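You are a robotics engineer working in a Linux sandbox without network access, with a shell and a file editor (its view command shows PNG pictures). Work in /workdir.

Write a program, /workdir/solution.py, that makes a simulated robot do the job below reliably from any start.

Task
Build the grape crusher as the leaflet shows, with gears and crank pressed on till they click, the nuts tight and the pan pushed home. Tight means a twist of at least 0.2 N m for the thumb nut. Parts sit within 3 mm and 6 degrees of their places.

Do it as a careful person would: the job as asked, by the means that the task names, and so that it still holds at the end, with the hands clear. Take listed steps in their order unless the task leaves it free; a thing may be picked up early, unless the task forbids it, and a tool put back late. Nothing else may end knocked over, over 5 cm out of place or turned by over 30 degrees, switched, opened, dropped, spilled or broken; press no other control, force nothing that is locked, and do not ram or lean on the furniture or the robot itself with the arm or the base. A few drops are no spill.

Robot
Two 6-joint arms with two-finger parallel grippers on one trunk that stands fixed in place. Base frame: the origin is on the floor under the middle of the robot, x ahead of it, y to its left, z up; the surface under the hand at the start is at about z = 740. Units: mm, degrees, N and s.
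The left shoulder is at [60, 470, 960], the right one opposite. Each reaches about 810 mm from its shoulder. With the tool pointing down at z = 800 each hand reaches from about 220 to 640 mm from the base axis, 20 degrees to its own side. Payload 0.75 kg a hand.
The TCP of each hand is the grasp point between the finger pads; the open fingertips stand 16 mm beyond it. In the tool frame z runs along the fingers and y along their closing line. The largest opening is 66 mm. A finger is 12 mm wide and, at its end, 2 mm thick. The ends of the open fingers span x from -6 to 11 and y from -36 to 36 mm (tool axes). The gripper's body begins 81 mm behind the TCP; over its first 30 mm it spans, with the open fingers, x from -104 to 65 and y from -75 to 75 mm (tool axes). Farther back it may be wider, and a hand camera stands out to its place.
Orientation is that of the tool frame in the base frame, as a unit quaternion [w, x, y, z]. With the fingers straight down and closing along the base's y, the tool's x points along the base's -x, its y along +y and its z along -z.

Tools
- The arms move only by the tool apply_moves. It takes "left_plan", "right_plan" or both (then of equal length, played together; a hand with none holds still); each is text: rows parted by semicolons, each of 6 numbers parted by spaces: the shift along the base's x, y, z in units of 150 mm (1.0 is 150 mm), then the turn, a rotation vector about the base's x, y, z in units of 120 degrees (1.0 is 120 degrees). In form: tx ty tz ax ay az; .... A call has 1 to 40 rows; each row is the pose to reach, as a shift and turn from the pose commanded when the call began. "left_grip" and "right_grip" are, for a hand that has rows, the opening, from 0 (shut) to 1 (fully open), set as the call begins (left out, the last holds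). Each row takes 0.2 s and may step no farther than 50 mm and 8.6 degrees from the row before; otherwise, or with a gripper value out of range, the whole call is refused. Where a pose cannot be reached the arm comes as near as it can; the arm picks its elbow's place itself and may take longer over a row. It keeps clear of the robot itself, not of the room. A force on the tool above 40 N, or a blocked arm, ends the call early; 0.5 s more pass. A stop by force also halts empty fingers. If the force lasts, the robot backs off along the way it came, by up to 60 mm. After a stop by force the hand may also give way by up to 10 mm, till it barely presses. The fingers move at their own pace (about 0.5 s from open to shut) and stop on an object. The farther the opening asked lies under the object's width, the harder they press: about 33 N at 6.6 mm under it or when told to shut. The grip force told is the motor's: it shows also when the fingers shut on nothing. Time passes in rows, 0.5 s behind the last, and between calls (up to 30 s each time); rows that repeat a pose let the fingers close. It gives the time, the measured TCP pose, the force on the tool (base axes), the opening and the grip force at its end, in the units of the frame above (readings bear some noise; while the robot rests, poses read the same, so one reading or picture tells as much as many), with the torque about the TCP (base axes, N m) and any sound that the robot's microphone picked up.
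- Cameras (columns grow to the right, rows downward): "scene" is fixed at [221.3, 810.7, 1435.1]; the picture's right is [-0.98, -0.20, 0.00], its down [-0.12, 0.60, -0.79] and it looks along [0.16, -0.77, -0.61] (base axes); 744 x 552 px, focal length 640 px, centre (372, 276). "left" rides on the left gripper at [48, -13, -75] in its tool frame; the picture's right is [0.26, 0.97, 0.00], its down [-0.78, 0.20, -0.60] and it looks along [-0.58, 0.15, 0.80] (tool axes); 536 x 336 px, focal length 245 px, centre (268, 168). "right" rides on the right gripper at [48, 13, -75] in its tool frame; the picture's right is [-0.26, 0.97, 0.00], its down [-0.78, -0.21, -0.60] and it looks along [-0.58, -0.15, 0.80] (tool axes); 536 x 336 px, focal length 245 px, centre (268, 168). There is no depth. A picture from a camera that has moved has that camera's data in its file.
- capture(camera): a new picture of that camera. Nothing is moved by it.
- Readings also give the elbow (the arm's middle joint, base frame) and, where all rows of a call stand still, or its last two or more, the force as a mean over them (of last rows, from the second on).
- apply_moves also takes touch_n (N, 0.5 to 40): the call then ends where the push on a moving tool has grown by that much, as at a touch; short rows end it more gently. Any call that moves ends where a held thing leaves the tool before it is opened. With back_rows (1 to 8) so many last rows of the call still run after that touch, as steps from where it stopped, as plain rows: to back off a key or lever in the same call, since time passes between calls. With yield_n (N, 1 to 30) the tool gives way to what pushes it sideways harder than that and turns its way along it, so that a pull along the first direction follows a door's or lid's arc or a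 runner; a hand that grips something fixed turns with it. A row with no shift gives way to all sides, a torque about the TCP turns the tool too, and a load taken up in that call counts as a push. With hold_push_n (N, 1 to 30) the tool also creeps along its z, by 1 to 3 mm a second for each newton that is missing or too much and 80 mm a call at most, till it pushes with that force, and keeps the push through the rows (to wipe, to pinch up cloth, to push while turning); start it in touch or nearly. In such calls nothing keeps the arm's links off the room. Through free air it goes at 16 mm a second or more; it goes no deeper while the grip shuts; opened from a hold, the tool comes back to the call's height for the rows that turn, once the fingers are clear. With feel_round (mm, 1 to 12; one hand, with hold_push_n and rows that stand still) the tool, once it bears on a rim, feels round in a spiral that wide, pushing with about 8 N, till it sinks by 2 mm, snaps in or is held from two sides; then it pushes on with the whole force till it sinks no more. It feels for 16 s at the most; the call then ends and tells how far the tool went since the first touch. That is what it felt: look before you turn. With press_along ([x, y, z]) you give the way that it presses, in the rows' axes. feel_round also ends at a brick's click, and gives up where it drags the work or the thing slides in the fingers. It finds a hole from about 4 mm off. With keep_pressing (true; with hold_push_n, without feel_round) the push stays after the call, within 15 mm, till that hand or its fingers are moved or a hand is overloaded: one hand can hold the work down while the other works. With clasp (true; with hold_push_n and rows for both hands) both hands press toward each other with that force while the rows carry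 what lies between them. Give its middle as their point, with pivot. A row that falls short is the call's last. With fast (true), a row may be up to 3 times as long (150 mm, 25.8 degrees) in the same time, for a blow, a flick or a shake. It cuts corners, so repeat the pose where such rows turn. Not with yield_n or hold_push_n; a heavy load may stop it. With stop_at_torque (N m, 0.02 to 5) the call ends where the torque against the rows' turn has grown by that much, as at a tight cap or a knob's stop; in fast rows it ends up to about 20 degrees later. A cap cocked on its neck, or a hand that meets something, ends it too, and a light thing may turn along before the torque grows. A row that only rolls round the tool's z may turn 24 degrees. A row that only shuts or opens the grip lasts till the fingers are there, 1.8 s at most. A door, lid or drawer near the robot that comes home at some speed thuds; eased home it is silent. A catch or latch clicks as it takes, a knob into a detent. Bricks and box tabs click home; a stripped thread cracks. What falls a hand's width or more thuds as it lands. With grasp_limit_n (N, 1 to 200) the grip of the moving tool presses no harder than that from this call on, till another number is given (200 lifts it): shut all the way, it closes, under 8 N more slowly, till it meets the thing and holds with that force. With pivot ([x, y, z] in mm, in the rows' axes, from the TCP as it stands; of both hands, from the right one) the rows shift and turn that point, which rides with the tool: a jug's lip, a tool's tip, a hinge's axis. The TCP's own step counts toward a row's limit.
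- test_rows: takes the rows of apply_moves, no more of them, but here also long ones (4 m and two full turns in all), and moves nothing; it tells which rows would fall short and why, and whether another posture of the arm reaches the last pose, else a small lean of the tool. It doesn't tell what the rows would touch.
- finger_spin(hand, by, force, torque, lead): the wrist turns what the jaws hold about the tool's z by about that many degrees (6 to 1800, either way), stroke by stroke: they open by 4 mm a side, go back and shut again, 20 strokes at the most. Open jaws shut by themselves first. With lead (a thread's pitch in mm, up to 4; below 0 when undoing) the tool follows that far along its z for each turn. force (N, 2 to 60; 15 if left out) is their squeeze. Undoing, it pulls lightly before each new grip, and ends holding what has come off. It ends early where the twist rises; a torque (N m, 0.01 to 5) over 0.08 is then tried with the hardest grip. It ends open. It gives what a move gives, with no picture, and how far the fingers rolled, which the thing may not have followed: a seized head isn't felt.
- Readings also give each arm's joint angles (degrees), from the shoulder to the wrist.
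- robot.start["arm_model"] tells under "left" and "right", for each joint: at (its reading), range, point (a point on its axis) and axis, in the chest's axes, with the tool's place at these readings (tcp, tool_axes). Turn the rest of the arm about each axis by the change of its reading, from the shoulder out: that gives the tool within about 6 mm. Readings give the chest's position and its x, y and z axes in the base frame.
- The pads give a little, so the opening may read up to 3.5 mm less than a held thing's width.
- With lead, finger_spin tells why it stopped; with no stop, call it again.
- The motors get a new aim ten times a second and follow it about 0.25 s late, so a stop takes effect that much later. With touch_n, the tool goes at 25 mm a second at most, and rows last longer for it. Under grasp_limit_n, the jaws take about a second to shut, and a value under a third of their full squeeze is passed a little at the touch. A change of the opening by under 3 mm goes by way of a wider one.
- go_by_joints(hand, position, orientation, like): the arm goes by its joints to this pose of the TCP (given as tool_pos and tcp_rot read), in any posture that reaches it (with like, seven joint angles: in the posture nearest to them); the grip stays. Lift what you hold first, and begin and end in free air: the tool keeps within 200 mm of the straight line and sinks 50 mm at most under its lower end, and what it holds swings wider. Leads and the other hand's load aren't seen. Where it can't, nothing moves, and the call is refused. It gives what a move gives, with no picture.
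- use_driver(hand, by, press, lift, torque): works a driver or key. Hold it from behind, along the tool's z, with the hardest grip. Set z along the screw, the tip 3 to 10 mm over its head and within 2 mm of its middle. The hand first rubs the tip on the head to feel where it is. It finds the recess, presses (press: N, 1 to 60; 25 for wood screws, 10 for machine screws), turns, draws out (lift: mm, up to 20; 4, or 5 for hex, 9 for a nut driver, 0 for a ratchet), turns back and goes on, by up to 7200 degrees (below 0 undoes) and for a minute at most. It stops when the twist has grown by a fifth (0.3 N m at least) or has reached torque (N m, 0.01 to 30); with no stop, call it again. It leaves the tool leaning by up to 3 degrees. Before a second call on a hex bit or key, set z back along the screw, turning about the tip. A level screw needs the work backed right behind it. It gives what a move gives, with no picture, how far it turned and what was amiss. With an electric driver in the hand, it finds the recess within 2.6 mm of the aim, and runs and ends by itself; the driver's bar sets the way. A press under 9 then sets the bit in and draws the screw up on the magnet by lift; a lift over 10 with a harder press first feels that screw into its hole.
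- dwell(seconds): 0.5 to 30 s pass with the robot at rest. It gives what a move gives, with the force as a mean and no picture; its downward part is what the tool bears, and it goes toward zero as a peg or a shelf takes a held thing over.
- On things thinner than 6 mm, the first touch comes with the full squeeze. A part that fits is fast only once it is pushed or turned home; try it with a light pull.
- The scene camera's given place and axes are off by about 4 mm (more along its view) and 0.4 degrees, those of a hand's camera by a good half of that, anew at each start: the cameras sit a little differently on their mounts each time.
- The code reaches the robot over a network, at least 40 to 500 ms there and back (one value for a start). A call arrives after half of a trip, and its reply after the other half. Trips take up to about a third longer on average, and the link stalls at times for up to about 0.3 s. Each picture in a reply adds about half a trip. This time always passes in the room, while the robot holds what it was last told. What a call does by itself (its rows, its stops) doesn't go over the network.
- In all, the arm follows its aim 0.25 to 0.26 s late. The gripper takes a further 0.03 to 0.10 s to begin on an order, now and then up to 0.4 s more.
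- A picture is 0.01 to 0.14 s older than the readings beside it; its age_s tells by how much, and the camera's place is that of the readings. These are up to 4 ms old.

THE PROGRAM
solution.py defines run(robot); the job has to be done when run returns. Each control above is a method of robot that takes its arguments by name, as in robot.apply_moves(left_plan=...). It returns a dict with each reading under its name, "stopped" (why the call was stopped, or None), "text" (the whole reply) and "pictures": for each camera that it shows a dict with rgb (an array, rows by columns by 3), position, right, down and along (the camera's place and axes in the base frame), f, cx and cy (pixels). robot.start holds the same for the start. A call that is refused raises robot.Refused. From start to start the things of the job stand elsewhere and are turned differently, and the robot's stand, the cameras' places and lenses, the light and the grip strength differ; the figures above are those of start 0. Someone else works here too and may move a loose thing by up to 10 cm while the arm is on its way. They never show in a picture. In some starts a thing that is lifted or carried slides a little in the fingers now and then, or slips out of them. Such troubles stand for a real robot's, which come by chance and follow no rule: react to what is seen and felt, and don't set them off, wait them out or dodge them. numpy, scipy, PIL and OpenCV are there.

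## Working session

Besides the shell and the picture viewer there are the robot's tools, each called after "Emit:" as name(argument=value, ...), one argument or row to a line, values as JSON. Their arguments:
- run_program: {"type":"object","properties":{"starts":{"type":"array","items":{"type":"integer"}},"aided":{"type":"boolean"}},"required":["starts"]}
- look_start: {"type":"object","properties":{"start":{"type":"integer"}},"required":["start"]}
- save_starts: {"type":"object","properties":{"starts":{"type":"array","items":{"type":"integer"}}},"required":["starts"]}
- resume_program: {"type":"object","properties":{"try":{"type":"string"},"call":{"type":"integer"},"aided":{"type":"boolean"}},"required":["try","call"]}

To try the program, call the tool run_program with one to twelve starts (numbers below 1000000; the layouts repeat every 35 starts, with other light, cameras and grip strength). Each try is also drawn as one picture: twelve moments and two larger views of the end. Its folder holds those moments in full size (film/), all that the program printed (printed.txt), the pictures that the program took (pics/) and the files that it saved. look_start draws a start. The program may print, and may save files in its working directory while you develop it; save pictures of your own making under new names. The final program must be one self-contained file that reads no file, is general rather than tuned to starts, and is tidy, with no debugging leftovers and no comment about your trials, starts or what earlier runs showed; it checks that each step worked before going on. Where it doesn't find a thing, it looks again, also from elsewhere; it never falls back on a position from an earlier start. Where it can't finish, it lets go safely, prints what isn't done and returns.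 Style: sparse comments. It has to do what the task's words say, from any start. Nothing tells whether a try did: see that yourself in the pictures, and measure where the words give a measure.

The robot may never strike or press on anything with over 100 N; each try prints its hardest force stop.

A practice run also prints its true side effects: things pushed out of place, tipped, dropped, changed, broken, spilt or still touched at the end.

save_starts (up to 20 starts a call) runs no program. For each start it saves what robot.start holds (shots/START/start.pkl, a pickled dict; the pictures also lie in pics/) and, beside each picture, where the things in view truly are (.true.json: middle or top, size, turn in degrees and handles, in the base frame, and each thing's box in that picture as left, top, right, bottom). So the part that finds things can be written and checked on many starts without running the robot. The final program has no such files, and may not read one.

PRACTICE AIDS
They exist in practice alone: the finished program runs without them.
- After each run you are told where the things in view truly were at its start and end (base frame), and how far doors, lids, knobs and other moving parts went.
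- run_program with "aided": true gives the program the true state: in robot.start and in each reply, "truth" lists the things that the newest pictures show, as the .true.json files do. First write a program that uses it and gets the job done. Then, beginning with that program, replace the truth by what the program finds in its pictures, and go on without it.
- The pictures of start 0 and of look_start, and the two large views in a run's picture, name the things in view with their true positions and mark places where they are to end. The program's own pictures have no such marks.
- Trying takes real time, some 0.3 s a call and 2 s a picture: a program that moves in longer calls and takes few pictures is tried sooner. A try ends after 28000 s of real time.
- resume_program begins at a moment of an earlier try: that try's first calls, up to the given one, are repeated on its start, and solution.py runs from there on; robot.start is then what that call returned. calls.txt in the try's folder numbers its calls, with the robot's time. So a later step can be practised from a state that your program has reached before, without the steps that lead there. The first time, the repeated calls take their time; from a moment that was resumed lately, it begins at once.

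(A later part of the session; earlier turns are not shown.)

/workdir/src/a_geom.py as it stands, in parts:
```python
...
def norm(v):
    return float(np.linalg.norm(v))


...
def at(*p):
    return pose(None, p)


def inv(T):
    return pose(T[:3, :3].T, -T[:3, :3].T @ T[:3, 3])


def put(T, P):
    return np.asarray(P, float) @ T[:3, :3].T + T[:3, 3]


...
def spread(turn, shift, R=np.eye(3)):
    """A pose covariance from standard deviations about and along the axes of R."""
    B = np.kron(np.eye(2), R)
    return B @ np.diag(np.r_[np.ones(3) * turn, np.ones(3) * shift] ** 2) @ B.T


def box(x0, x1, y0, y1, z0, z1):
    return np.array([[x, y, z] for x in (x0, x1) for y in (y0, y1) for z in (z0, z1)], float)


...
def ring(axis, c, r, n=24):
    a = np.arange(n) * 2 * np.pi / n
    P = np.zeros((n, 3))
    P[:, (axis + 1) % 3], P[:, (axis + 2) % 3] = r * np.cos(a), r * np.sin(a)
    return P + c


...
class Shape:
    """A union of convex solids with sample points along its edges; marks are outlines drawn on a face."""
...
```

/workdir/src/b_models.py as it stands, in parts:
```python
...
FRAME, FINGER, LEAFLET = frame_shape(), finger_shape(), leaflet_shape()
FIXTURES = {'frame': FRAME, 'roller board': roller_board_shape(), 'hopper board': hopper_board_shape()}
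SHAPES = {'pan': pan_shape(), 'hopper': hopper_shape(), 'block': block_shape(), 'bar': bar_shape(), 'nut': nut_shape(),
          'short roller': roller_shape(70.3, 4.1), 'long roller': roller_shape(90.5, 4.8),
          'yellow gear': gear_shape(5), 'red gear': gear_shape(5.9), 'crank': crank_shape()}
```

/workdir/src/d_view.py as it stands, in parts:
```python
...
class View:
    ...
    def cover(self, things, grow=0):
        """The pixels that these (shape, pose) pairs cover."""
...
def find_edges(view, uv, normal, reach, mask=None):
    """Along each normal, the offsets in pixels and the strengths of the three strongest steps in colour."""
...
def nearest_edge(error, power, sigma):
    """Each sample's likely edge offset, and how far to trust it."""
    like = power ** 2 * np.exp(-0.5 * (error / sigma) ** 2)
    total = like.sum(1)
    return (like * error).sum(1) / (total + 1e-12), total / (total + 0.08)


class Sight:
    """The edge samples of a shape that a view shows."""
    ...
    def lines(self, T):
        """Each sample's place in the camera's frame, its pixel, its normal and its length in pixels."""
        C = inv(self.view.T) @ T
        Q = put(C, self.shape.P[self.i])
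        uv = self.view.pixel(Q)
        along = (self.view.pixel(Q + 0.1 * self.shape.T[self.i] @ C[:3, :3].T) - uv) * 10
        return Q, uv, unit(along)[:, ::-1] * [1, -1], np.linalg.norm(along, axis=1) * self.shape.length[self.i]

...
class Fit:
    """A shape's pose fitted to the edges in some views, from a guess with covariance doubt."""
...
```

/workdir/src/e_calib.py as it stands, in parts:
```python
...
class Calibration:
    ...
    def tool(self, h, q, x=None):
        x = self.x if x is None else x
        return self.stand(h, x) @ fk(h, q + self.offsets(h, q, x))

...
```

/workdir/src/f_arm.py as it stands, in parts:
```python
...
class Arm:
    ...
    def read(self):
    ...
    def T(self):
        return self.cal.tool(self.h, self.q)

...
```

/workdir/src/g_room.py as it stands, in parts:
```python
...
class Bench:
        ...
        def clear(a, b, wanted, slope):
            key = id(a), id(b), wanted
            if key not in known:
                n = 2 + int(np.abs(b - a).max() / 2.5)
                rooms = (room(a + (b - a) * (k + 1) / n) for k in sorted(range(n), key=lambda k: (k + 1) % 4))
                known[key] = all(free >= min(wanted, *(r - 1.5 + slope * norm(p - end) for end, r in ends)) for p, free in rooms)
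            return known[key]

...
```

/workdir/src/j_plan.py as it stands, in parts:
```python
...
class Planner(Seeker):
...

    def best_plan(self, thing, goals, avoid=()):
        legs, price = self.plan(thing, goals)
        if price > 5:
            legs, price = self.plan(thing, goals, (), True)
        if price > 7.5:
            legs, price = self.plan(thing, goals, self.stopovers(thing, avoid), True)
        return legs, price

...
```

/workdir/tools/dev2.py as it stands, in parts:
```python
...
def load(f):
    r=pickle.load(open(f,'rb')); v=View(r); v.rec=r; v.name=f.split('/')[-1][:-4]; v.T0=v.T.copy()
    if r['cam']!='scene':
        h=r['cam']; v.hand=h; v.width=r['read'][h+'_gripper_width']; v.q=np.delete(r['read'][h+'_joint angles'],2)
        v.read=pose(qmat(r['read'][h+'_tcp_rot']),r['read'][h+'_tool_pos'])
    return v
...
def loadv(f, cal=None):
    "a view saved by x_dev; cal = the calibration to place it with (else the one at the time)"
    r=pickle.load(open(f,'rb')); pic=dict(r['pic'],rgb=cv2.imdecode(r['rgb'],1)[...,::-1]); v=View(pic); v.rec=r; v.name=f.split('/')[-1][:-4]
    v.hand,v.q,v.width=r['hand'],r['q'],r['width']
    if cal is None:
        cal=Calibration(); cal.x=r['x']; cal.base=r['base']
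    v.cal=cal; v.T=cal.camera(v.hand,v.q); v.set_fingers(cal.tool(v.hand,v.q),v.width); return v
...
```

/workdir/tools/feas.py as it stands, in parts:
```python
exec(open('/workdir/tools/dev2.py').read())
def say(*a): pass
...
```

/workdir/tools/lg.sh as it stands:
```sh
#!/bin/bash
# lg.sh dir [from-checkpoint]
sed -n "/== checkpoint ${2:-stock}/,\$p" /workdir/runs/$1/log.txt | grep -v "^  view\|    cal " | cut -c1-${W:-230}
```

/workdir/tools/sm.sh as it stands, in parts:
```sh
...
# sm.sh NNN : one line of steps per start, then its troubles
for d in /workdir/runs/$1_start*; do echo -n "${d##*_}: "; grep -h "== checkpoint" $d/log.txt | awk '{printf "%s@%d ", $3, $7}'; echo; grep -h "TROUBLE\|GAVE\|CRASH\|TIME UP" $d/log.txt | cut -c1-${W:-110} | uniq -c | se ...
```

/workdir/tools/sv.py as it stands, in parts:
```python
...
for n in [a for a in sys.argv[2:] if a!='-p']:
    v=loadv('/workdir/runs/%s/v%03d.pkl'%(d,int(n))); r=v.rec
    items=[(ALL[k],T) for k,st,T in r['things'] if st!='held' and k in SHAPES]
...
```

View /tmp/o.png

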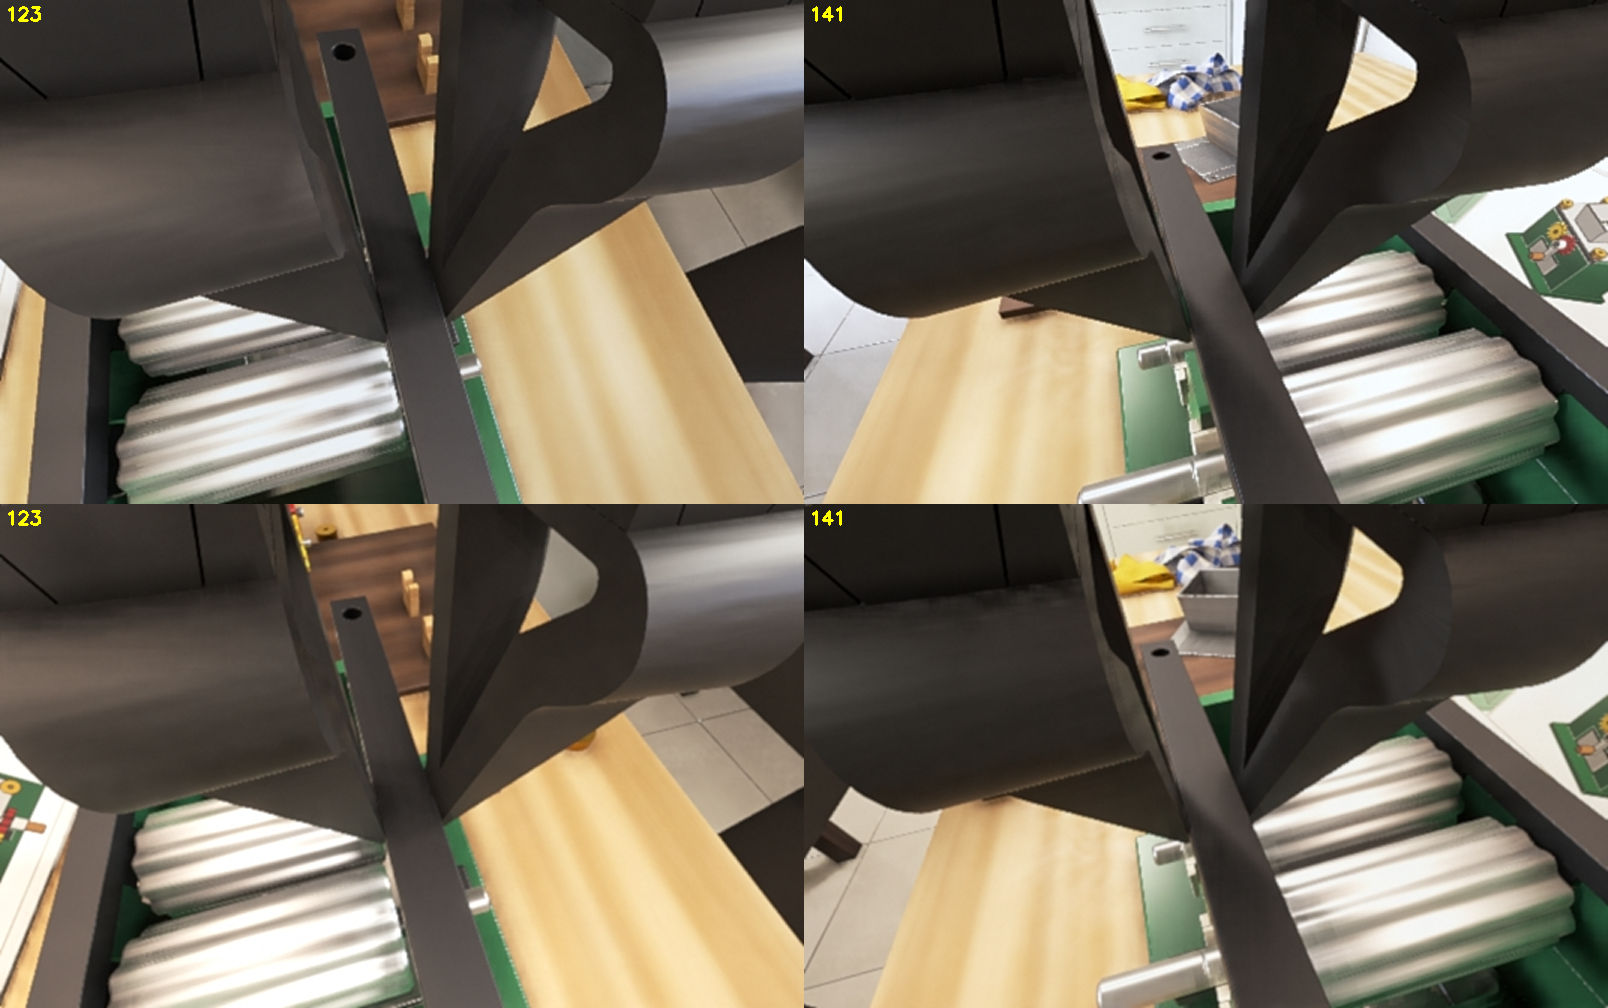

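```bash
cd /workdir && cat src/d_view.py
```

```text
# ---------------------------------------------------------------- pictures

class View:
    """A picture with its camera's pose (camera to base)."""

    def __init__(self, pic):
        self.rgb = np.asarray(pic['rgb'])
        self.f, self.c = pic['f'], np.array([pic['cx'] - 0.5, pic['cy'] - 0.5])
        U, _, Vt = np.linalg.svd(np.array([pic['right'], pic['down'], pic['along']], float).T)
        self.T = pose(U @ Vt, pic['position'])
        self.h, self.w = self.rgb.shape[:2]
        self.free = np.ones((self.h, self.w), bool)
        self.beside = self.free
        self.fingers = []

    @property
    @lru_cache(4)
    def img(self):
        return cv2.GaussianBlur(self.rgb.astype(np.float32), (0, 0), 0.6)

    @property
    def eye(self):
        return self.T[:3, 3]

    def pixel(self, Q):
        return Q[..., :2] / np.maximum(Q[..., 2:], 1.0) * self.f + self.c

    def project(self, P):
        return self.pixel(put(inv(self.T), P))

    def rays(self, uv):
        uv = (np.asarray(uv, float) - self.c) / self.f
        return np.concatenate([uv, np.ones_like(uv[..., :1])], -1) @ self.T[:3, :3].T

    def on_plane(self, uv, z):
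        d = self.rays(uv)
        return self.eye + d * ((z - self.eye[2]) / d[..., 2:])

    def clear(self, uv, mask=None):
        u, v = np.rint(uv[..., 0]).astype(int), np.rint(uv[..., 1]).astype(int)
        inside = (u >= 3) & (u < self.w - 3) & (v >= 3) & (v < self.h - 3)
        return inside & (self.free if mask is None else mask)[np.clip(v, 0, self.h - 1), np.clip(u, 0, self.w - 1)]

    def sample(self, uv, img=None):
        uv = uv.astype(np.float32)
        return cv2.remap(self.img if img is None else img, uv[..., 0], uv[..., 1], cv2.INTER_LINEAR, borderMode=cv2.BORDER_REPLICATE)

    def cover(self, things, grow=0):
        """The pixels that these (shape, pose) pairs cover."""
        mask = np.zeros((self.h, self.w), np.uint8)
        for shape, T in things:
            C = inv(self.T) @ T
            for S in shape.solids:
                Q = put(C, S)
                ahead = Q[:, 2] > 5
                if not ahead.any():
                    continue
                A, B = Q[ahead, None], Q[None, ~ahead]
                cut = A + (B - A) * (A[..., 2:] - 5) / (A[..., 2:] - B[..., 2:])
                uv = np.clip(self.pixel(np.vstack([Q[ahead], cut.reshape(-1, 3)])), -3e4, 3e4)
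                cv2.fillConvexPoly(mask, cv2.convexHull(np.rint(uv * 8).astype(np.int32)), 1, shift=3)
        return (cv2.dilate(mask, disc(grow)) if grow else mask) > 0

    def set_fingers(self, tool, width):
        self.fingers = [(FINGER, tool @ L) for L in jaws(width)]
        mask = self.cover(self.fingers).astype(np.uint8)
        self.free = cv2.dilate(mask, disc(3)) == 0
        self.beside = self.free | (cv2.erode(mask, disc(3)) > 0)

    def place(self, T):
        change = T @ inv(self.T)
        self.T, self.fingers = T, [(s, change @ F) for s, F in self.fingers]

    def edge_power(self):
        """How surely each pixel lies on an edge, and twice the direction across it."""
        gx, gy = (cv2.Sobel(self.img, cv2.CV_32F, k, 1 - k, scale=0.2) for k in (1, 0))
        xx, yy, xy = (gx * gx).sum(2), (gy * gy).sum(2), (gx * gy).sum(2)
        size = np.sqrt((xx + yy) / (self.img.mean(2) / 200 + 0.15))
        return size ** 2 / (size ** 2 + 16.0 ** 2) * (size > 0.75 * cv2.dilate(size, disc(1))) * self.beside, np.arctan2(2 * xy, xx - yy)

    @lru_cache(12)
    def edge_maps(self, blur):
        """For eight directions, how much more edge there is near each pixel than is usual around it."""
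        (power, way), maps = self.edge_power(), []
        for k in range(8):
            e = (power * np.maximum(np.cos(way - k * np.pi / 4), 0) ** 3).astype(np.float32)
            e = cv2.GaussianBlur(cv2.dilate(e, disc(blur)), (0, 0), 0.4 + 0.4 * blur)
            maps.append(np.rint(120 * (e - 0.6 * cv2.GaussianBlur(e, (0, 0), 3 + 3 * blur))).astype(np.int8))
        return np.array(maps)


def disc(r):
    return cv2.getStructuringElement(cv2.MORPH_ELLIPSE, (2 * r + 1, 2 * r + 1))


def jaws(width):
    return [at(0, width / 2, 0), pose(np.diag([1, -1, 1.0]), [0, -width / 2, 0])]


def find_edges(view, uv, normal, reach, mask=None):
    """Along each normal, the offsets in pixels and the strengths of the three strongest steps in colour."""
    s = np.arange(-reach - 1.5, reach + 1.6, 0.5)
    line = uv[:, None] + normal[:, None] * s[:, None]
    side = normal[:, None, ::-1] * [1, -1]
    strip = sum(view.sample(line + side * k) for k in (-1.2, 0, 1.2)) / 3
    step = np.linalg.norm(strip[:, 3:] - strip[:, :-3], axis=2)
    step /= np.sqrt((strip[:, 3:] + strip[:, :-3]).mean(2) / 200 + 0.15)
    a, b, c = step[:, :-2], step[:, 1:-1], step[:, 2:]
    where = (s[2:-3] + 0.25) + 0.25 * (a - c) / np.minimum(a - 2 * b + c, -1e-6)
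    peak = (b > a) & (b >= c) & view.clear(line[:, 2:-3], mask)
    power = np.where(peak, b * b / (b * b + 14.0 ** 2) * (0.7 + 0.3 * np.minimum(b / 60, 1)), 0)
    best = np.argsort(-power, axis=1)[:, :3]
    return np.clip(np.take_along_axis(where, best, 1), -99, 99), np.take_along_axis(power, best, 1)


def nearest_edge(error, power, sigma):
    """Each sample's likely edge offset, and how far to trust it."""
    like = power ** 2 * np.exp(-0.5 * (error / sigma) ** 2)
    total = like.sum(1)
    return (like * error).sum(1) / (total + 1e-12), total / (total + 0.08)


class Sight:
    """The edge samples of a shape that a view shows."""

    def __init__(self, view, shape, T, others=(), near=False):
        self.view, self.shape = view, shape
        self.mask = view.beside if near else view.free
        i, outline = shape.seen(put(inv(T), view.eye))
        Q = put(inv(view.T) @ T, shape.P[i])
        ok = (Q[:, 2] > 8) & view.clear(view.pixel(Q), self.mask)
        self.whole = max(shape.length[i].sum(), 1e-6)
        for other, U in list(others) + (view.fingers if near else []):
            to, centre = put(T, shape.mid) - view.eye, put(U, other.mid) - view.eye
            miss = centre - to * np.clip(centre @ to / (to @ to), 0, 1)
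            if ok.any() and norm(miss) < shape.radius + other.radius:
                ok[ok] = ~other.hides(put(inv(U), view.eye), put(inv(U) @ T, shape.P[i[ok]]), 0.5 if other is FINGER else -0.6)
        self.i, self.outline = i[ok], outline[ok]
        self.share = shape.length[self.i].sum() / self.whole

    def lines(self, T):
        """Each sample's place in the camera's frame, its pixel, its normal and its length in pixels."""
        C = inv(self.view.T) @ T
        Q = put(C, self.shape.P[self.i])
        uv = self.view.pixel(Q)
        along = (self.view.pixel(Q + 0.1 * self.shape.T[self.i] @ C[:3, :3].T) - uv) * 10
        return Q, uv, unit(along)[:, ::-1] * [1, -1], np.linalg.norm(along, axis=1) * self.shape.length[self.i]

    def terms(self, T, sigma):
        """Normal equations for a change of pose, the share of the edges that are found, and their length in pixels."""
        if len(self.i) < 4:
            return np.zeros((6, 6)), np.zeros(6), 0.0, 0.0
        view = self.view
        Q, uv, n, size = self.lines(T)
        error, trust = nearest_edge(*find_edges(view, uv, n, max(3, round(2.5 * sigma)), self.mask), sigma)
        a = (np.c_[n, -(n * Q[:, :2]).sum(1) / Q[:, 2]] * view.f / Q[:, 2:]) @ view.T[:3, :3].T
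        J = np.hstack([np.cross(self.shape.P[self.i] @ T[:3, :3].T, a) * math.pi / 180, a])
        size = np.minimum(size, 14) * np.where(self.outline, 1, 0.6)
        w = trust * size / (8 * sigma ** 2)
        return J.T @ (J * w[:, None]), J.T @ (w * error), trust @ size / size.sum(), size.sum()

    def scores(self, T, shifts, blur):
        """How well these edges lie on the picture's after each shift in pixels."""
        if len(self.i) < 8:
            return np.zeros(len(shifts))
        _, uv, n, size = self.lines(T)
        size = np.minimum(size, 14) * np.where(self.outline, 1, 0.6)
        pick = np.searchsorted(np.cumsum(size), (np.arange(100) + 0.5) / 100 * size.sum())
        k = np.rint(np.arctan2(n[pick, 1], n[pick, 0]) * 8 / np.pi).astype(int) % 8
        u, v = (np.clip(np.rint(uv[pick, j, None] + shifts[:, j]).astype(int), 0, end - 1) for j, end in enumerate((self.view.w, self.view.h)))
        return self.view.edge_maps(blur)[k[:, None], v, u].mean(0) / 120


def lattice(*axes):
    return np.stack(np.meshgrid(*axes, indexing='ij'), -1).reshape(-1, len(axes)).astype(float)


def rank(shape, views, guesses, shifts, blur, others=(), near=False):
    """The guesses, each moved by the shift that suits all views best, the likeliest first."""
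    middle = put(guesses[0], shape.mid)
    cloud = middle + lattice(*[np.linspace(-1, 1, 5) * shape.radius] * 2, [0, shape.radius / 3])
    before = [[(o, U) for o, U in others if o.hides(put(inv(U), v.eye), put(inv(U), cloud), -0.6).any()] for v in views]
    pixels = [v.project(middle + shifts) - v.project(middle) for v in views]
    found = []
    for T in guesses:
        sights = [Sight(v, shape, T, o, near) for v, o in zip(views, before)]
        score = sum(s.scores(T, uv, blur) * s.share for s, uv in zip(sights, pixels)) / (sum(s.share for s in sights) + 0.1)
        found.append((score.max(), shifted(T, shifts[score.argmax()])))
    return [T for _, T in sorted(found, key=lambda f: -f[0])]


class Fit:
    """A shape's pose fitted to the edges in some views, from a guess with covariance doubt."""

    def __init__(self, shape, views, T, doubt, sigmas=(3, 2, 1.4, 1, 0.8, 0.8), others=(), near=False, prior=None, slack=spread(0.12, 0.3)):
        prior = T if prior is None else prior
        loose, own = np.linalg.inv(doubt), slack
        offsets = np.zeros((len(views), 6))
        for n, sigma in enumerate(sigmas):
            if n % 3 == 0:
                sights = [Sight(v, shape, T, others, near) for v in views]
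            terms = [s.terms(moved(T, d), sigma) for s, d in zip(sights, offsets)]
            soft = [np.linalg.inv(np.eye(6) + t[0] @ own) for t in terms]
            pulls = [t[1] + t[0] @ d for t, d in zip(terms, offsets)]
            self.info = sum(S @ t[0] for S, t in zip(soft, terms))
            pull = sum(S @ g for S, g in zip(soft, pulls))
            step = np.linalg.solve(self.info + loose, pull + loose @ gap(prior, T))
            offsets = np.array([own @ S @ (g - t[0] @ step) for S, g, t in zip(soft, pulls, terms)])
            self.pull = pull - self.info @ step
            T = moved(T, step)
        self.T, self.doubt = T, np.linalg.inv(self.info + loose)
        self.size = sum(t[3] for t in terms)
        self.support = sum(t[2] * t[3] for t in terms) / max(self.size, 1e-6)
        self.share = max(s.share for s in sights)
        self.sights = sights
        d = gap(T, prior)
        self.strain = d @ loose @ d
```

```bash
cd /workdir && cat > /tmp/d31.py <<'E'
exec(open('/workdir/tools/dev2.py').read())
ALL={**SHAPES,**FIXTURES,'leaflet':LEAFLET}
for d in sorted(glob.glob('/workdir/runs/039_start*')):
    rows=[]
    for f in sorted(glob.glob(d+'/v*.pkl')):
        r=pickle.load(open(f,'rb')); th=r['things']
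        bars=[T for k,s,T in th if k=='bar' and s=='built']
        if not bars or any(k=='hopper' and s=='built' for k,s,T in th) or len(rows)>60: continue
        v=loadv(f); F=[T for k,s,T in th if k=='frame'][0]
        if norm(v.eye-F[:3,3])>350: continue
        oth=[(ALL[k],T) for k,s,T in th if s=='built']+([(SHAPES[r['hold'][0]],v.cal.tool(v.hand,v.q)@r['hold'][1])] if r['hold'] else [])
        ff=Fit(FRAME,[v],F,spread(.5,2),others=oth)
        if ff.support<.6 or ff.size<600: continue
        for B in bars:
            x=np.sign((inv(F)@B)[0,3])*50; T=ff.T@at(x,0,116.3); s=Sight(v,SHAPES['bar'],T,[(FRAME,ff.T)]+[o for o in oth if o[0] is not SHAPES['bar']])
            if len(s.i)<20: continue
            Q,uv,n,size=s.lines(T); e,tr=nearest_edge(*find_edges(v,uv,n,4),1.5); P=SHAPES['bar'].P[s.i]; Tn=SHAPES['bar'].T[s.i]
            m=v.cover([(SHAPES['bar'],T)]); out=np.where(v.clear(uv+3*n,m),-1,1)
            long=(np.abs(Tn[:,1])>.9)&s.outline&(tr>.7)&(P[:,2]>0)&(v.clear(uv+3*n,m)!=v.clear(uv-3*n,m))
            a,b=long&(P[:,0]>0),long&(P[:,0]<0)
            if a.sum()>6 and b.sum()>6:
                eye=put(inv(T),v.eye); side=abs(eye[0])/(eye[2]-9)
                rows.append((v.hand=='left',np.median(Q[long,2]),side,(np.median((e*out)[a])+np.median((e*out)[b]))/2))
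    R=np.array(rows)
    if len(R): print(d[-7:],' | '.join('%s d%d s%.1f %.2f'%('rl'[int(k[0])],*k[1:]) for k in R[np.argsort(R[:,1])][::max(1,len(R)//7)]))
E
python /tmp/d31.py
```

```text
start43 r d83 s0.8 -0.77 | r d87 s1.0 -0.63 | r d115 s0.9 -0.49 | r d133 s6.2 0.01 | r d141 s6.4 0.10 | r d142 s2.4 0.38 | r d144 s5.5 -0.01 | r d144 s6.5 0.13 | r d202 s10.4 -0.36 | r d207 s11.4 -0.34 | r d211 s11.5 -0.27 | r d213 s4.8 -0.10 | r d221 s11.2 -0.38
start53 r d77 s0.6 -0.88 | r d81 s0.8 -0.82 | r d111 s0.7 -0.47 | r d137 s7.3 -0.13 | r d143 s7.3 -0.07 | r d143 s3.0 0.04 | r d149 s6.1 -0.16 | r d214 s6.1 -0.20 | r d218 s13.3 -0.55 | r d228 s12.9 -0.59
start56 r d83 s0.9 -0.55 | r d84 s0.8 -0.72 | r d117 s0.9 -0.33 | r d137 s5.6 -0.02 | r d142 s0.9 -0.66 | r d147 s1.8 -0.10 | r d187 s8.9 -0.05 | r d209 s10.2 -0.57
start57 r d80 s0.8 -0.61 | r d85 s1.0 -0.54 | r d117 s0.9 -0.33 | r d117 s1.6 0.83 | r d131 s1.1 0.19 | r d137 s1.0 -0.37 | r d142 s2.8 0.07 | r d142 s1.0 -0.29 | r d151 s3.1 0.07 | r d156 s3.3 0.12 | r d159 s3.7 0.21 | r d212 s4.1 0.17
start58 r d80 s0.8 -0.60 | r d95 s3.0 0.58 | r d136 s-9.9 -0.40 | r d153 s4.3 0.06 | r d157 s-12.3 -0.42 | r d187 s8.6 -0.36 | r d202 s-4.6 -1.59 | r d254 s-19.9 -0.48
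start59 r d120 s-8.8 0.75 | r d131 s8.2 0.68 | r d132 s8.6 0.55 | r d134 s8.6 0.50 | r d162 s53.2 0.73 | r d206 s15.5 0.15 | r d209 s15.6 -0.04 | r d213 s20.9 -0.58
start65 r d77 s0.6 -0.73 | r d78 s0.7 -0.88 | r d114 s0.6 -0.41
start68 r d126 s7.1 0.65 | r d127 s8.2 -0.14 | r d147 s5.9 0.55 | r d151 s6.2 0.57 | r d152 s5.4 1.16 | r d156 s2.4 0.49 | r d185 s11.5 0.24 | r d187 s10.2 0.62 | r d191 s11.6 0.16 | r d197 s13.0 0.02 | r d209 s14.4 -0.04 | r d215 s4.9 -1.23
start69 r d72 s0.4 0.66 | r d74 s0.4 0.39 | r d75 s0.4 0.36 | r d77 s0.4 0.44 | r d82 s0.4 0.45 | r d126 s0.9 -0.42 | r d146 s3.1 0.64
```

```bash
cd /workdir && cat > /tmp/d32.py <<'E'
exec(open('/workdir/tools/dev2.py').read())
import re
ALL={**SHAPES,**FIXTURES,'leaflet':LEAFLET}
def barsh(w,end=90,hole=3.6,lo=.5,hi=9):
    holes = [(ring(2, np.array([0, y, z]), hole, 12), n) for y in (-80, 80) for z, n in ((hi, Z), (lo, -Z))]
    shape = Shape([box(-w, w, -end, end, lo, hi)] + [box(-5.4, 5.4, s * 11.4, s * 30.7, -9, lo) for s in (-1, 1)], 3, holes)
    shape.length[np.abs(shape.P[:, 1]) > 75] *= 2.5
    return shape
SH=[barsh(w) for w in (7,6.85,6.7)]
cases=[]
for d in sorted(glob.glob('/workdir/runs/03[479]_start*')):
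    n=None; seen=0; L=open(d+'/log.txt').read().split('\n'); bar=False
    for l in L:
        if l.startswith('  view'): n=int(l.split()[1])
        if 'best_plan' in l: bar='best_plan bar' in l; seen=0
        m=re.search(r'peck to.*left ([\d.]+).*T\[(.*), (.*), (.*)\] y.* t(\d+)',l)
        if m and bar and float(m[1])>16 and m[4]=='142':
            seen+=1
            if seen==1: cases.append((d,n,m[5]))
for d,n,t in cases:
    v=loadv(d+'/v%03d.pkl'%n); r=v.rec; th=r['things']; F=[T for k,s,T in th if k=='frame'][0]; tool=v.cal.tool(v.hand,v.q); T=tool@r['hold'][1]
    oth=[(ALL[k],U) for k,s,U in th if s=='built']
    ff=Fit(FRAME,[v],F,spread(.4,1.5),others=oth+[(SHAPES['bar'],T)]); F=ff.T; out=[]
    far=80*np.sign((inv(T)@tool)[1,3]-put(inv(T),v.eye)[1])
    for sh in SH:
        f=Fit(sh,[v],T,spread([.5,5,.5],[2.5,.4,2.5],tool[:3,:3]),(3,2,1.4,1,.8,.8,.8,.8),oth,True); L=inv(F)@f.T
        out.append('z %.1f far %s sup%.2f'%(L[2,3]-141.5,np.round(np.abs(put(L,[0,far,0]))-[50,80,141.5],1),f.support))
    print(d[-11:],n,'t'+t,'F%d'%ff.size,' | '.join(out))
E
python /tmp/d32.py
```

```text
037_start35 108 t1 F343 z -0.4 far [-2.6  1.4  0.4] sup0.88 | z 1.3 far [-2.7  1.5  2.2] sup0.87 | z 3.3 far [-2.8  1.6  3.9] sup0.86
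037_start36 123 t2 F1174 z -0.1 far [-2.7 -1.5  0.5] sup0.80 | z 1.0 far [-2.7 -1.4  1.3] sup0.80 | z 0.7 far [-2.2 -1.5 -0.7] sup0.79
037_start37 102 t1 F512 z -1.9 far [ 0.4  0.5 -1.9] sup0.85 | z -0.8 far [ 0.3  0.2 -1.8] sup0.83 | z -0.0 far [ 0.1  0.2 -1.8] sup0.85
037_start40 101 t4 F583 z 0.2 far [ 2.4 -0.3  2.1] sup0.69 | z 0.9 far [ 2.4 -0.6  2.2] sup0.69 | z 1.7 far [ 2.4 -1.3  2.5] sup0.70
037_start40 115 t1 F318 z -0.7 far [0.5 2.5 0.2] sup0.82 | z 0.6 far [0.3 2.8 1.4] sup0.82 | z 2.4 far [-0.1  3.   4.1] sup0.81
039_start43 102 t2 F442 z 1.4 far [-5.2 -2.2 -1.2] sup0.77 | z 3.1 far [-5.2 -3.7  0.5] sup0.76 | z 5.0 far [-5.4 -2.4  2.6] sup0.79
039_start53 121 t3 F297 z 0.7 far [ 1.  -0.7 -1.9] sup0.82 | z 3.1 far [ 1.  -2.2 -0.9] sup0.83 | z 4.1 far [ 0.9 -3.8  0.3] sup0.81
039_start53 138 t3 F417 z -0.4 far [-0.6  1.9 -0.8] sup0.73 | z 0.7 far [-0.8  1.5 -0.7] sup0.73 | z 1.7 far [-1.   1.7 -1. ] sup0.67
039_start53 155 t3 F509 z 1.8 far [-1.6  0.3 -2.3] sup0.78 | z 3.4 far [-1.6 -1.  -1. ] sup0.78 | z 5.0 far [-1.6 -2.6  0.5] sup0.78
039_start56 107 t1 F482 z 1.9 far [-0.7 -0.3 -1.1] sup0.85 | z 3.7 far [-0.8 -1.8  0.3] sup0.83 | z 5.4 far [-0.9 -3.2  1.5] sup0.83
039_start56 118 t10 F374 z 0.4 far [-1.4 -1.6 -0.9] sup0.85 | z 1.9 far [-1.2 -3.2  0.3] sup0.85 | z 3.7 far [-1.1 -4.8  1.6] sup0.84
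039_start58 153 t1 F348 z -1.6 far [-1.3  1.3 -1.3] sup0.87 | z -0.8 far [-1.4  0.9 -1.1] sup0.86 | z 0.1 far [-1.5  0.3 -0.9] sup0.85
039_start59 103 t4 F539 z 1.6 far [ 1.   0.5 -0.7] sup0.91 | z 3.5 far [0.9 0.5 1.4] sup0.91 | z 5.2 far [0.8 0.4 3.1] sup0.90
039_start65 108 t3 F249 z 1.2 far [-0.4 -1.8 -1. ] sup0.86 | z 2.7 far [-0.4 -3.3  0.1] sup0.84 | z 4.4 far [-0.5 -5.   1.3] sup0.85
039_start65 125 t2 F591 z -0.2 far [-0.  -1.9 -0.1] sup0.80 | z 1.4 far [-0.  -3.2  0.7] sup0.81 | z 2.8 far [ 0.  -5.1  1.9] sup0.81
039_start68 120 t2 F375 z 0.2 far [-2.5 -2.7 -1.6] sup0.85 | z 1.8 far [-2.6 -4.3 -0.2] sup0.85 | z 3.6 far [-2.7 -5.8  1. ] sup0.85
039_start68 137 t1 F412 z -1.8 far [-2.2 -1.4 -0.9] sup0.85 | z -0.8 far [-2.3 -2.  -0.7] sup0.86 | z 0.3 far [-2.4 -2.5 -0.3] sup0.85
039_start69 100 t3 F805 z -1.7 far [ 0.6  1.  -3.4] sup0.89 | z -0.2 far [ 0.7 -0.6 -2.3] sup0.87 | z 1.5 far [ 0.7 -2.2 -1.1] sup0.86
039_start69 113 t3 F304 z -0.6 far [ 1.   0.8 -2.5] sup0.82 | z 0.6 far [ 1.1  0.4 -2.2] sup0.81 | z 1.7 far [ 1.2  0.  -2. ] sup0.80
039_start69 137 t1 F260 z -0.9 far [-0.3 -0.8 -1.4] sup0.83 | z 0.4 far [-0.3 -1.6 -0.9] sup0.80 | z 1.8 far [-0.2 -2.4 -0.4] sup0.77
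```

```bash
cd /workdir && grep -ln "feel_round" src/*.py old/*.py old/*/*.py tools/*.py runs/*/*.txt 2>/dev/null | head; python - <<'E'
import re,glob,collections
# pecks per insertion, by part
C=collections.defaultdict(list)
for d in sorted(glob.glob('/workdir/runs/03[79]_start*')):
    n=0
    for l in open(d+'/log.txt'):
        if 'peck to' in l: n+=1
        if l.startswith('== checkpoint'):
            C[re.sub(r'\d','',l.split()[2]) if 'bar' not in l else l.split()[2]].append(n); n=0
for k,v in C.items(): print(k,sorted(v))
E
W=170 tools/lg.sh 039_start57 hopper | sed '/checkpoint nut/q' | cut -c1-170 | awk 'NR<14 || NR%4==0 || /stop|screwed/'
```

```text
old/src_ctx5/l_fit.py
stock [0, 0, 0, 0, 0, 0, 0, 0, 0, 0, 0, 0, 0, 0, 0, 0, 0, 0, 0, 0, 0, 0, 0, 0]
pan [1, 1, 1, 1, 1, 1, 1, 1, 1, 1, 1, 1, 1, 1, 1, 1, 1, 4, 4, 5, 12, 14]
block [1, 1, 1, 1, 1, 1, 1, 1, 1, 1, 1, 1, 1, 1, 1, 1, 1, 1, 1, 1, 1, 1, 1, 1, 1, 1, 1, 1, 1, 1, 1, 1, 1, 1, 1, 1, 1, 1, 1, 1, 1, 1, 2, 2, 2, 2, 2, 2, 2, 2, 2, 2, 2, 2, 2, 2, 2, 2, 3, 3, 3, 3, 3, 3, 3, 3, 4, 5, 6, 6, 6, 11]
short [1, 1, 1, 1, 1, 1, 1, 1, 1, 1, 1, 1, 1, 1, 1]
long [1, 1, 1, 1, 1, 1, 1, 1, 1, 1, 1, 1, 1, 1, 1]
bar1 [1, 1, 1, 1, 1, 1, 1, 1, 1, 1, 1, 2, 3, 3, 21]
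bar2 [1, 1, 2, 2, 2, 4, 4, 4, 5, 11, 15, 19, 21, 23]
yellow [1, 1, 1, 1, 1, 1, 1, 1, 2, 2, 2, 3, 17, 22]
red [1, 1, 1, 1, 1, 1, 1, 2, 2, 2, 3, 4, 22]
hopper [1, 1, 1, 1, 1, 1, 1, 2, 3, 3, 8, 12, 14]
nut [1, 1, 1, 1, 1, 1, 2, 2, 2, 3, 4, 4]
crank [1, 1, 1, 1, 2, 2, 2, 4]
lastcheck [0, 0, 0, 0, 0, 0, 0]
== checkpoint hopper call 440 t 725.00
  inspect ('nut',) [452.76 -88.27 747.46] -> nut [452.24 -88.69 746.8 ] [ 0.02 -0.02  1.  ] 0.58 0.85 clue 1.00 
  best_plan nut loose [452.24 -88.69 746.8 ] 0.44 [('start:r/w25/l25', 'goal:r/w25/l26')] 
  close_on nut width 23.60 of 25.80 miss [0.26 0.1  0.84] 
  best_plan nut held [451.92 -88.76 746.56] 0.09 [('start:r/w25/l27', 'goal:r/w25/l27')] 
    peck from [-0.42  0.66  0.22 -0.28  0.13  9.16] aside [-0.  0. -0.]
    peck to [1.45 0.14 5.53] left 5.53 seen [-0.19  0.06  0.17  1.17  0.06  5.29] [1.8 3.7 7.1] T[51, -79, 149] y-3 t2
    peck from [-0.28  0.45 -0.03  0.02  0.49 10.41] aside [-0.  0. -0.]
    peck to [0.87 0.14 5.75] left 5.75 seen [ 0.27 -0.21 -0.23  0.85  0.05  5.76] [4.  4.3 2.4] T[51, -79, 149] y-4 t1
    peck from [-0.62  0.53 -0.19  0.21  0.1  10.86] aside [-0.2  0.  -0. ]
    peck to [-0.   -0.84 -1.2 ] left -1.20 seen [-0.05 -0.02 -0.    0.02 -1.03 -1.18] [ 5.3  6.1 -1.3] T[50, -80, 142] y-4 t0
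    stroke right 97.50 15.00 36 0
    found nut 0.87 304 [ 0.41 -0.19 -0.21  0.01  0.23  7.21]
    turn 178 141.01 w 23.10 by 82.50 tip [ 1.65  0.16 -0.43] [-4.5 -6.8 11.6] [0.25 0.03 0.08]  T[50, -80, 141] y85 t0 t 832.20
    turn 447 140.95 w 23.20 by 82.50 tip [ 3.91 -0.13 -1.61] [-1.2 -4.5  9.9] [0.29 0.03 0.08]  T[50, -80, 140] y175 t0 t 861.60
    turn 715 139.14 w 24.20 by 82.50 tip [3.7  0.45 0.24] [-2.3 -3.1  2.6] [0.04 0.   0.09]  T[50, -80, 140] y-90 t0 t 889.40
    found nut 0.86 306 [ 0.24 -0.3   0.85  0.07 -0.3   4.91]
    turn 1341 138.71 w 24.70 by 82.50 tip [ 3.79  0.46 -0.34] [-5.8 -6.4  4.2] [ 0.2  -0.06  0.11]  T[50, -80, 138] y52 t0 t 952.50
    turn 1610 137.75 w 23.50 by 82.50 tip [ 4.64  0.27 -1.03] [-3.8 -6.   2.8] [0.29 0.21 0.06]  T[50, -80, 137] y170 t0 t 983.00
    turn 1878 136.06 w 24.10 by 82.50 tip [ 3.19  0.91 -0.61] [-4.4 -6.1  4.5] [0.26 0.07 0.03]  T[50, -80, 137] y-87 t0 t 1014.10
    turn 2147 135.74 w 24.30 by 82.50 tip [ 3.14 -0.19  0.47] [-6.1 -7.7  3.7] [0.09 0.02 0.07]  T[50, -80, 136] y26 t0 t 1045.60
    screwed 2369.24
```

```bash
cd /workdir; ls; wc -l src/*.py; cat mk.sh
```

```text
mk.sh
old
pics
runs
shots
solution.py
src
start0
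tools
v
   205 src/a_geom.py
   102 src/b_models.py
    77 src/c_kin.py
   219 src/d_view.py
    20 src/e1.py
    22 src/e2.py
   139 src/e_calib.py
   231 src/f_arm.py
   228 src/g_room.py
   156 src/h_find.py
   186 src/i_loose.py
   250 src/j_plan.py
   253 src/k_hand.py
   133 src/l_fit.py
   277 src/m_build.py
    28 src/t1.py
    30 src/t10.py
    36 src/t11.py
    19 src/t12.py
    22 src/t2.py
    28 src/t3.py
     6 src/t4.py
    30 src/t5.py
    21 src/t6.py
    16 src/t7.py
    26 src/t8.py
    28 src/t9.py
   165 src/v_core.py
   135 src/x_base.py
   100 src/x_dev.py
  3188 total
#!/bin/bash
cd /workdir; cat src/[a-n]_*.py src/x_dev.py src/$1.py > solution.py; python -c "import ast;ast.parse(open('solution.py').read())"
```

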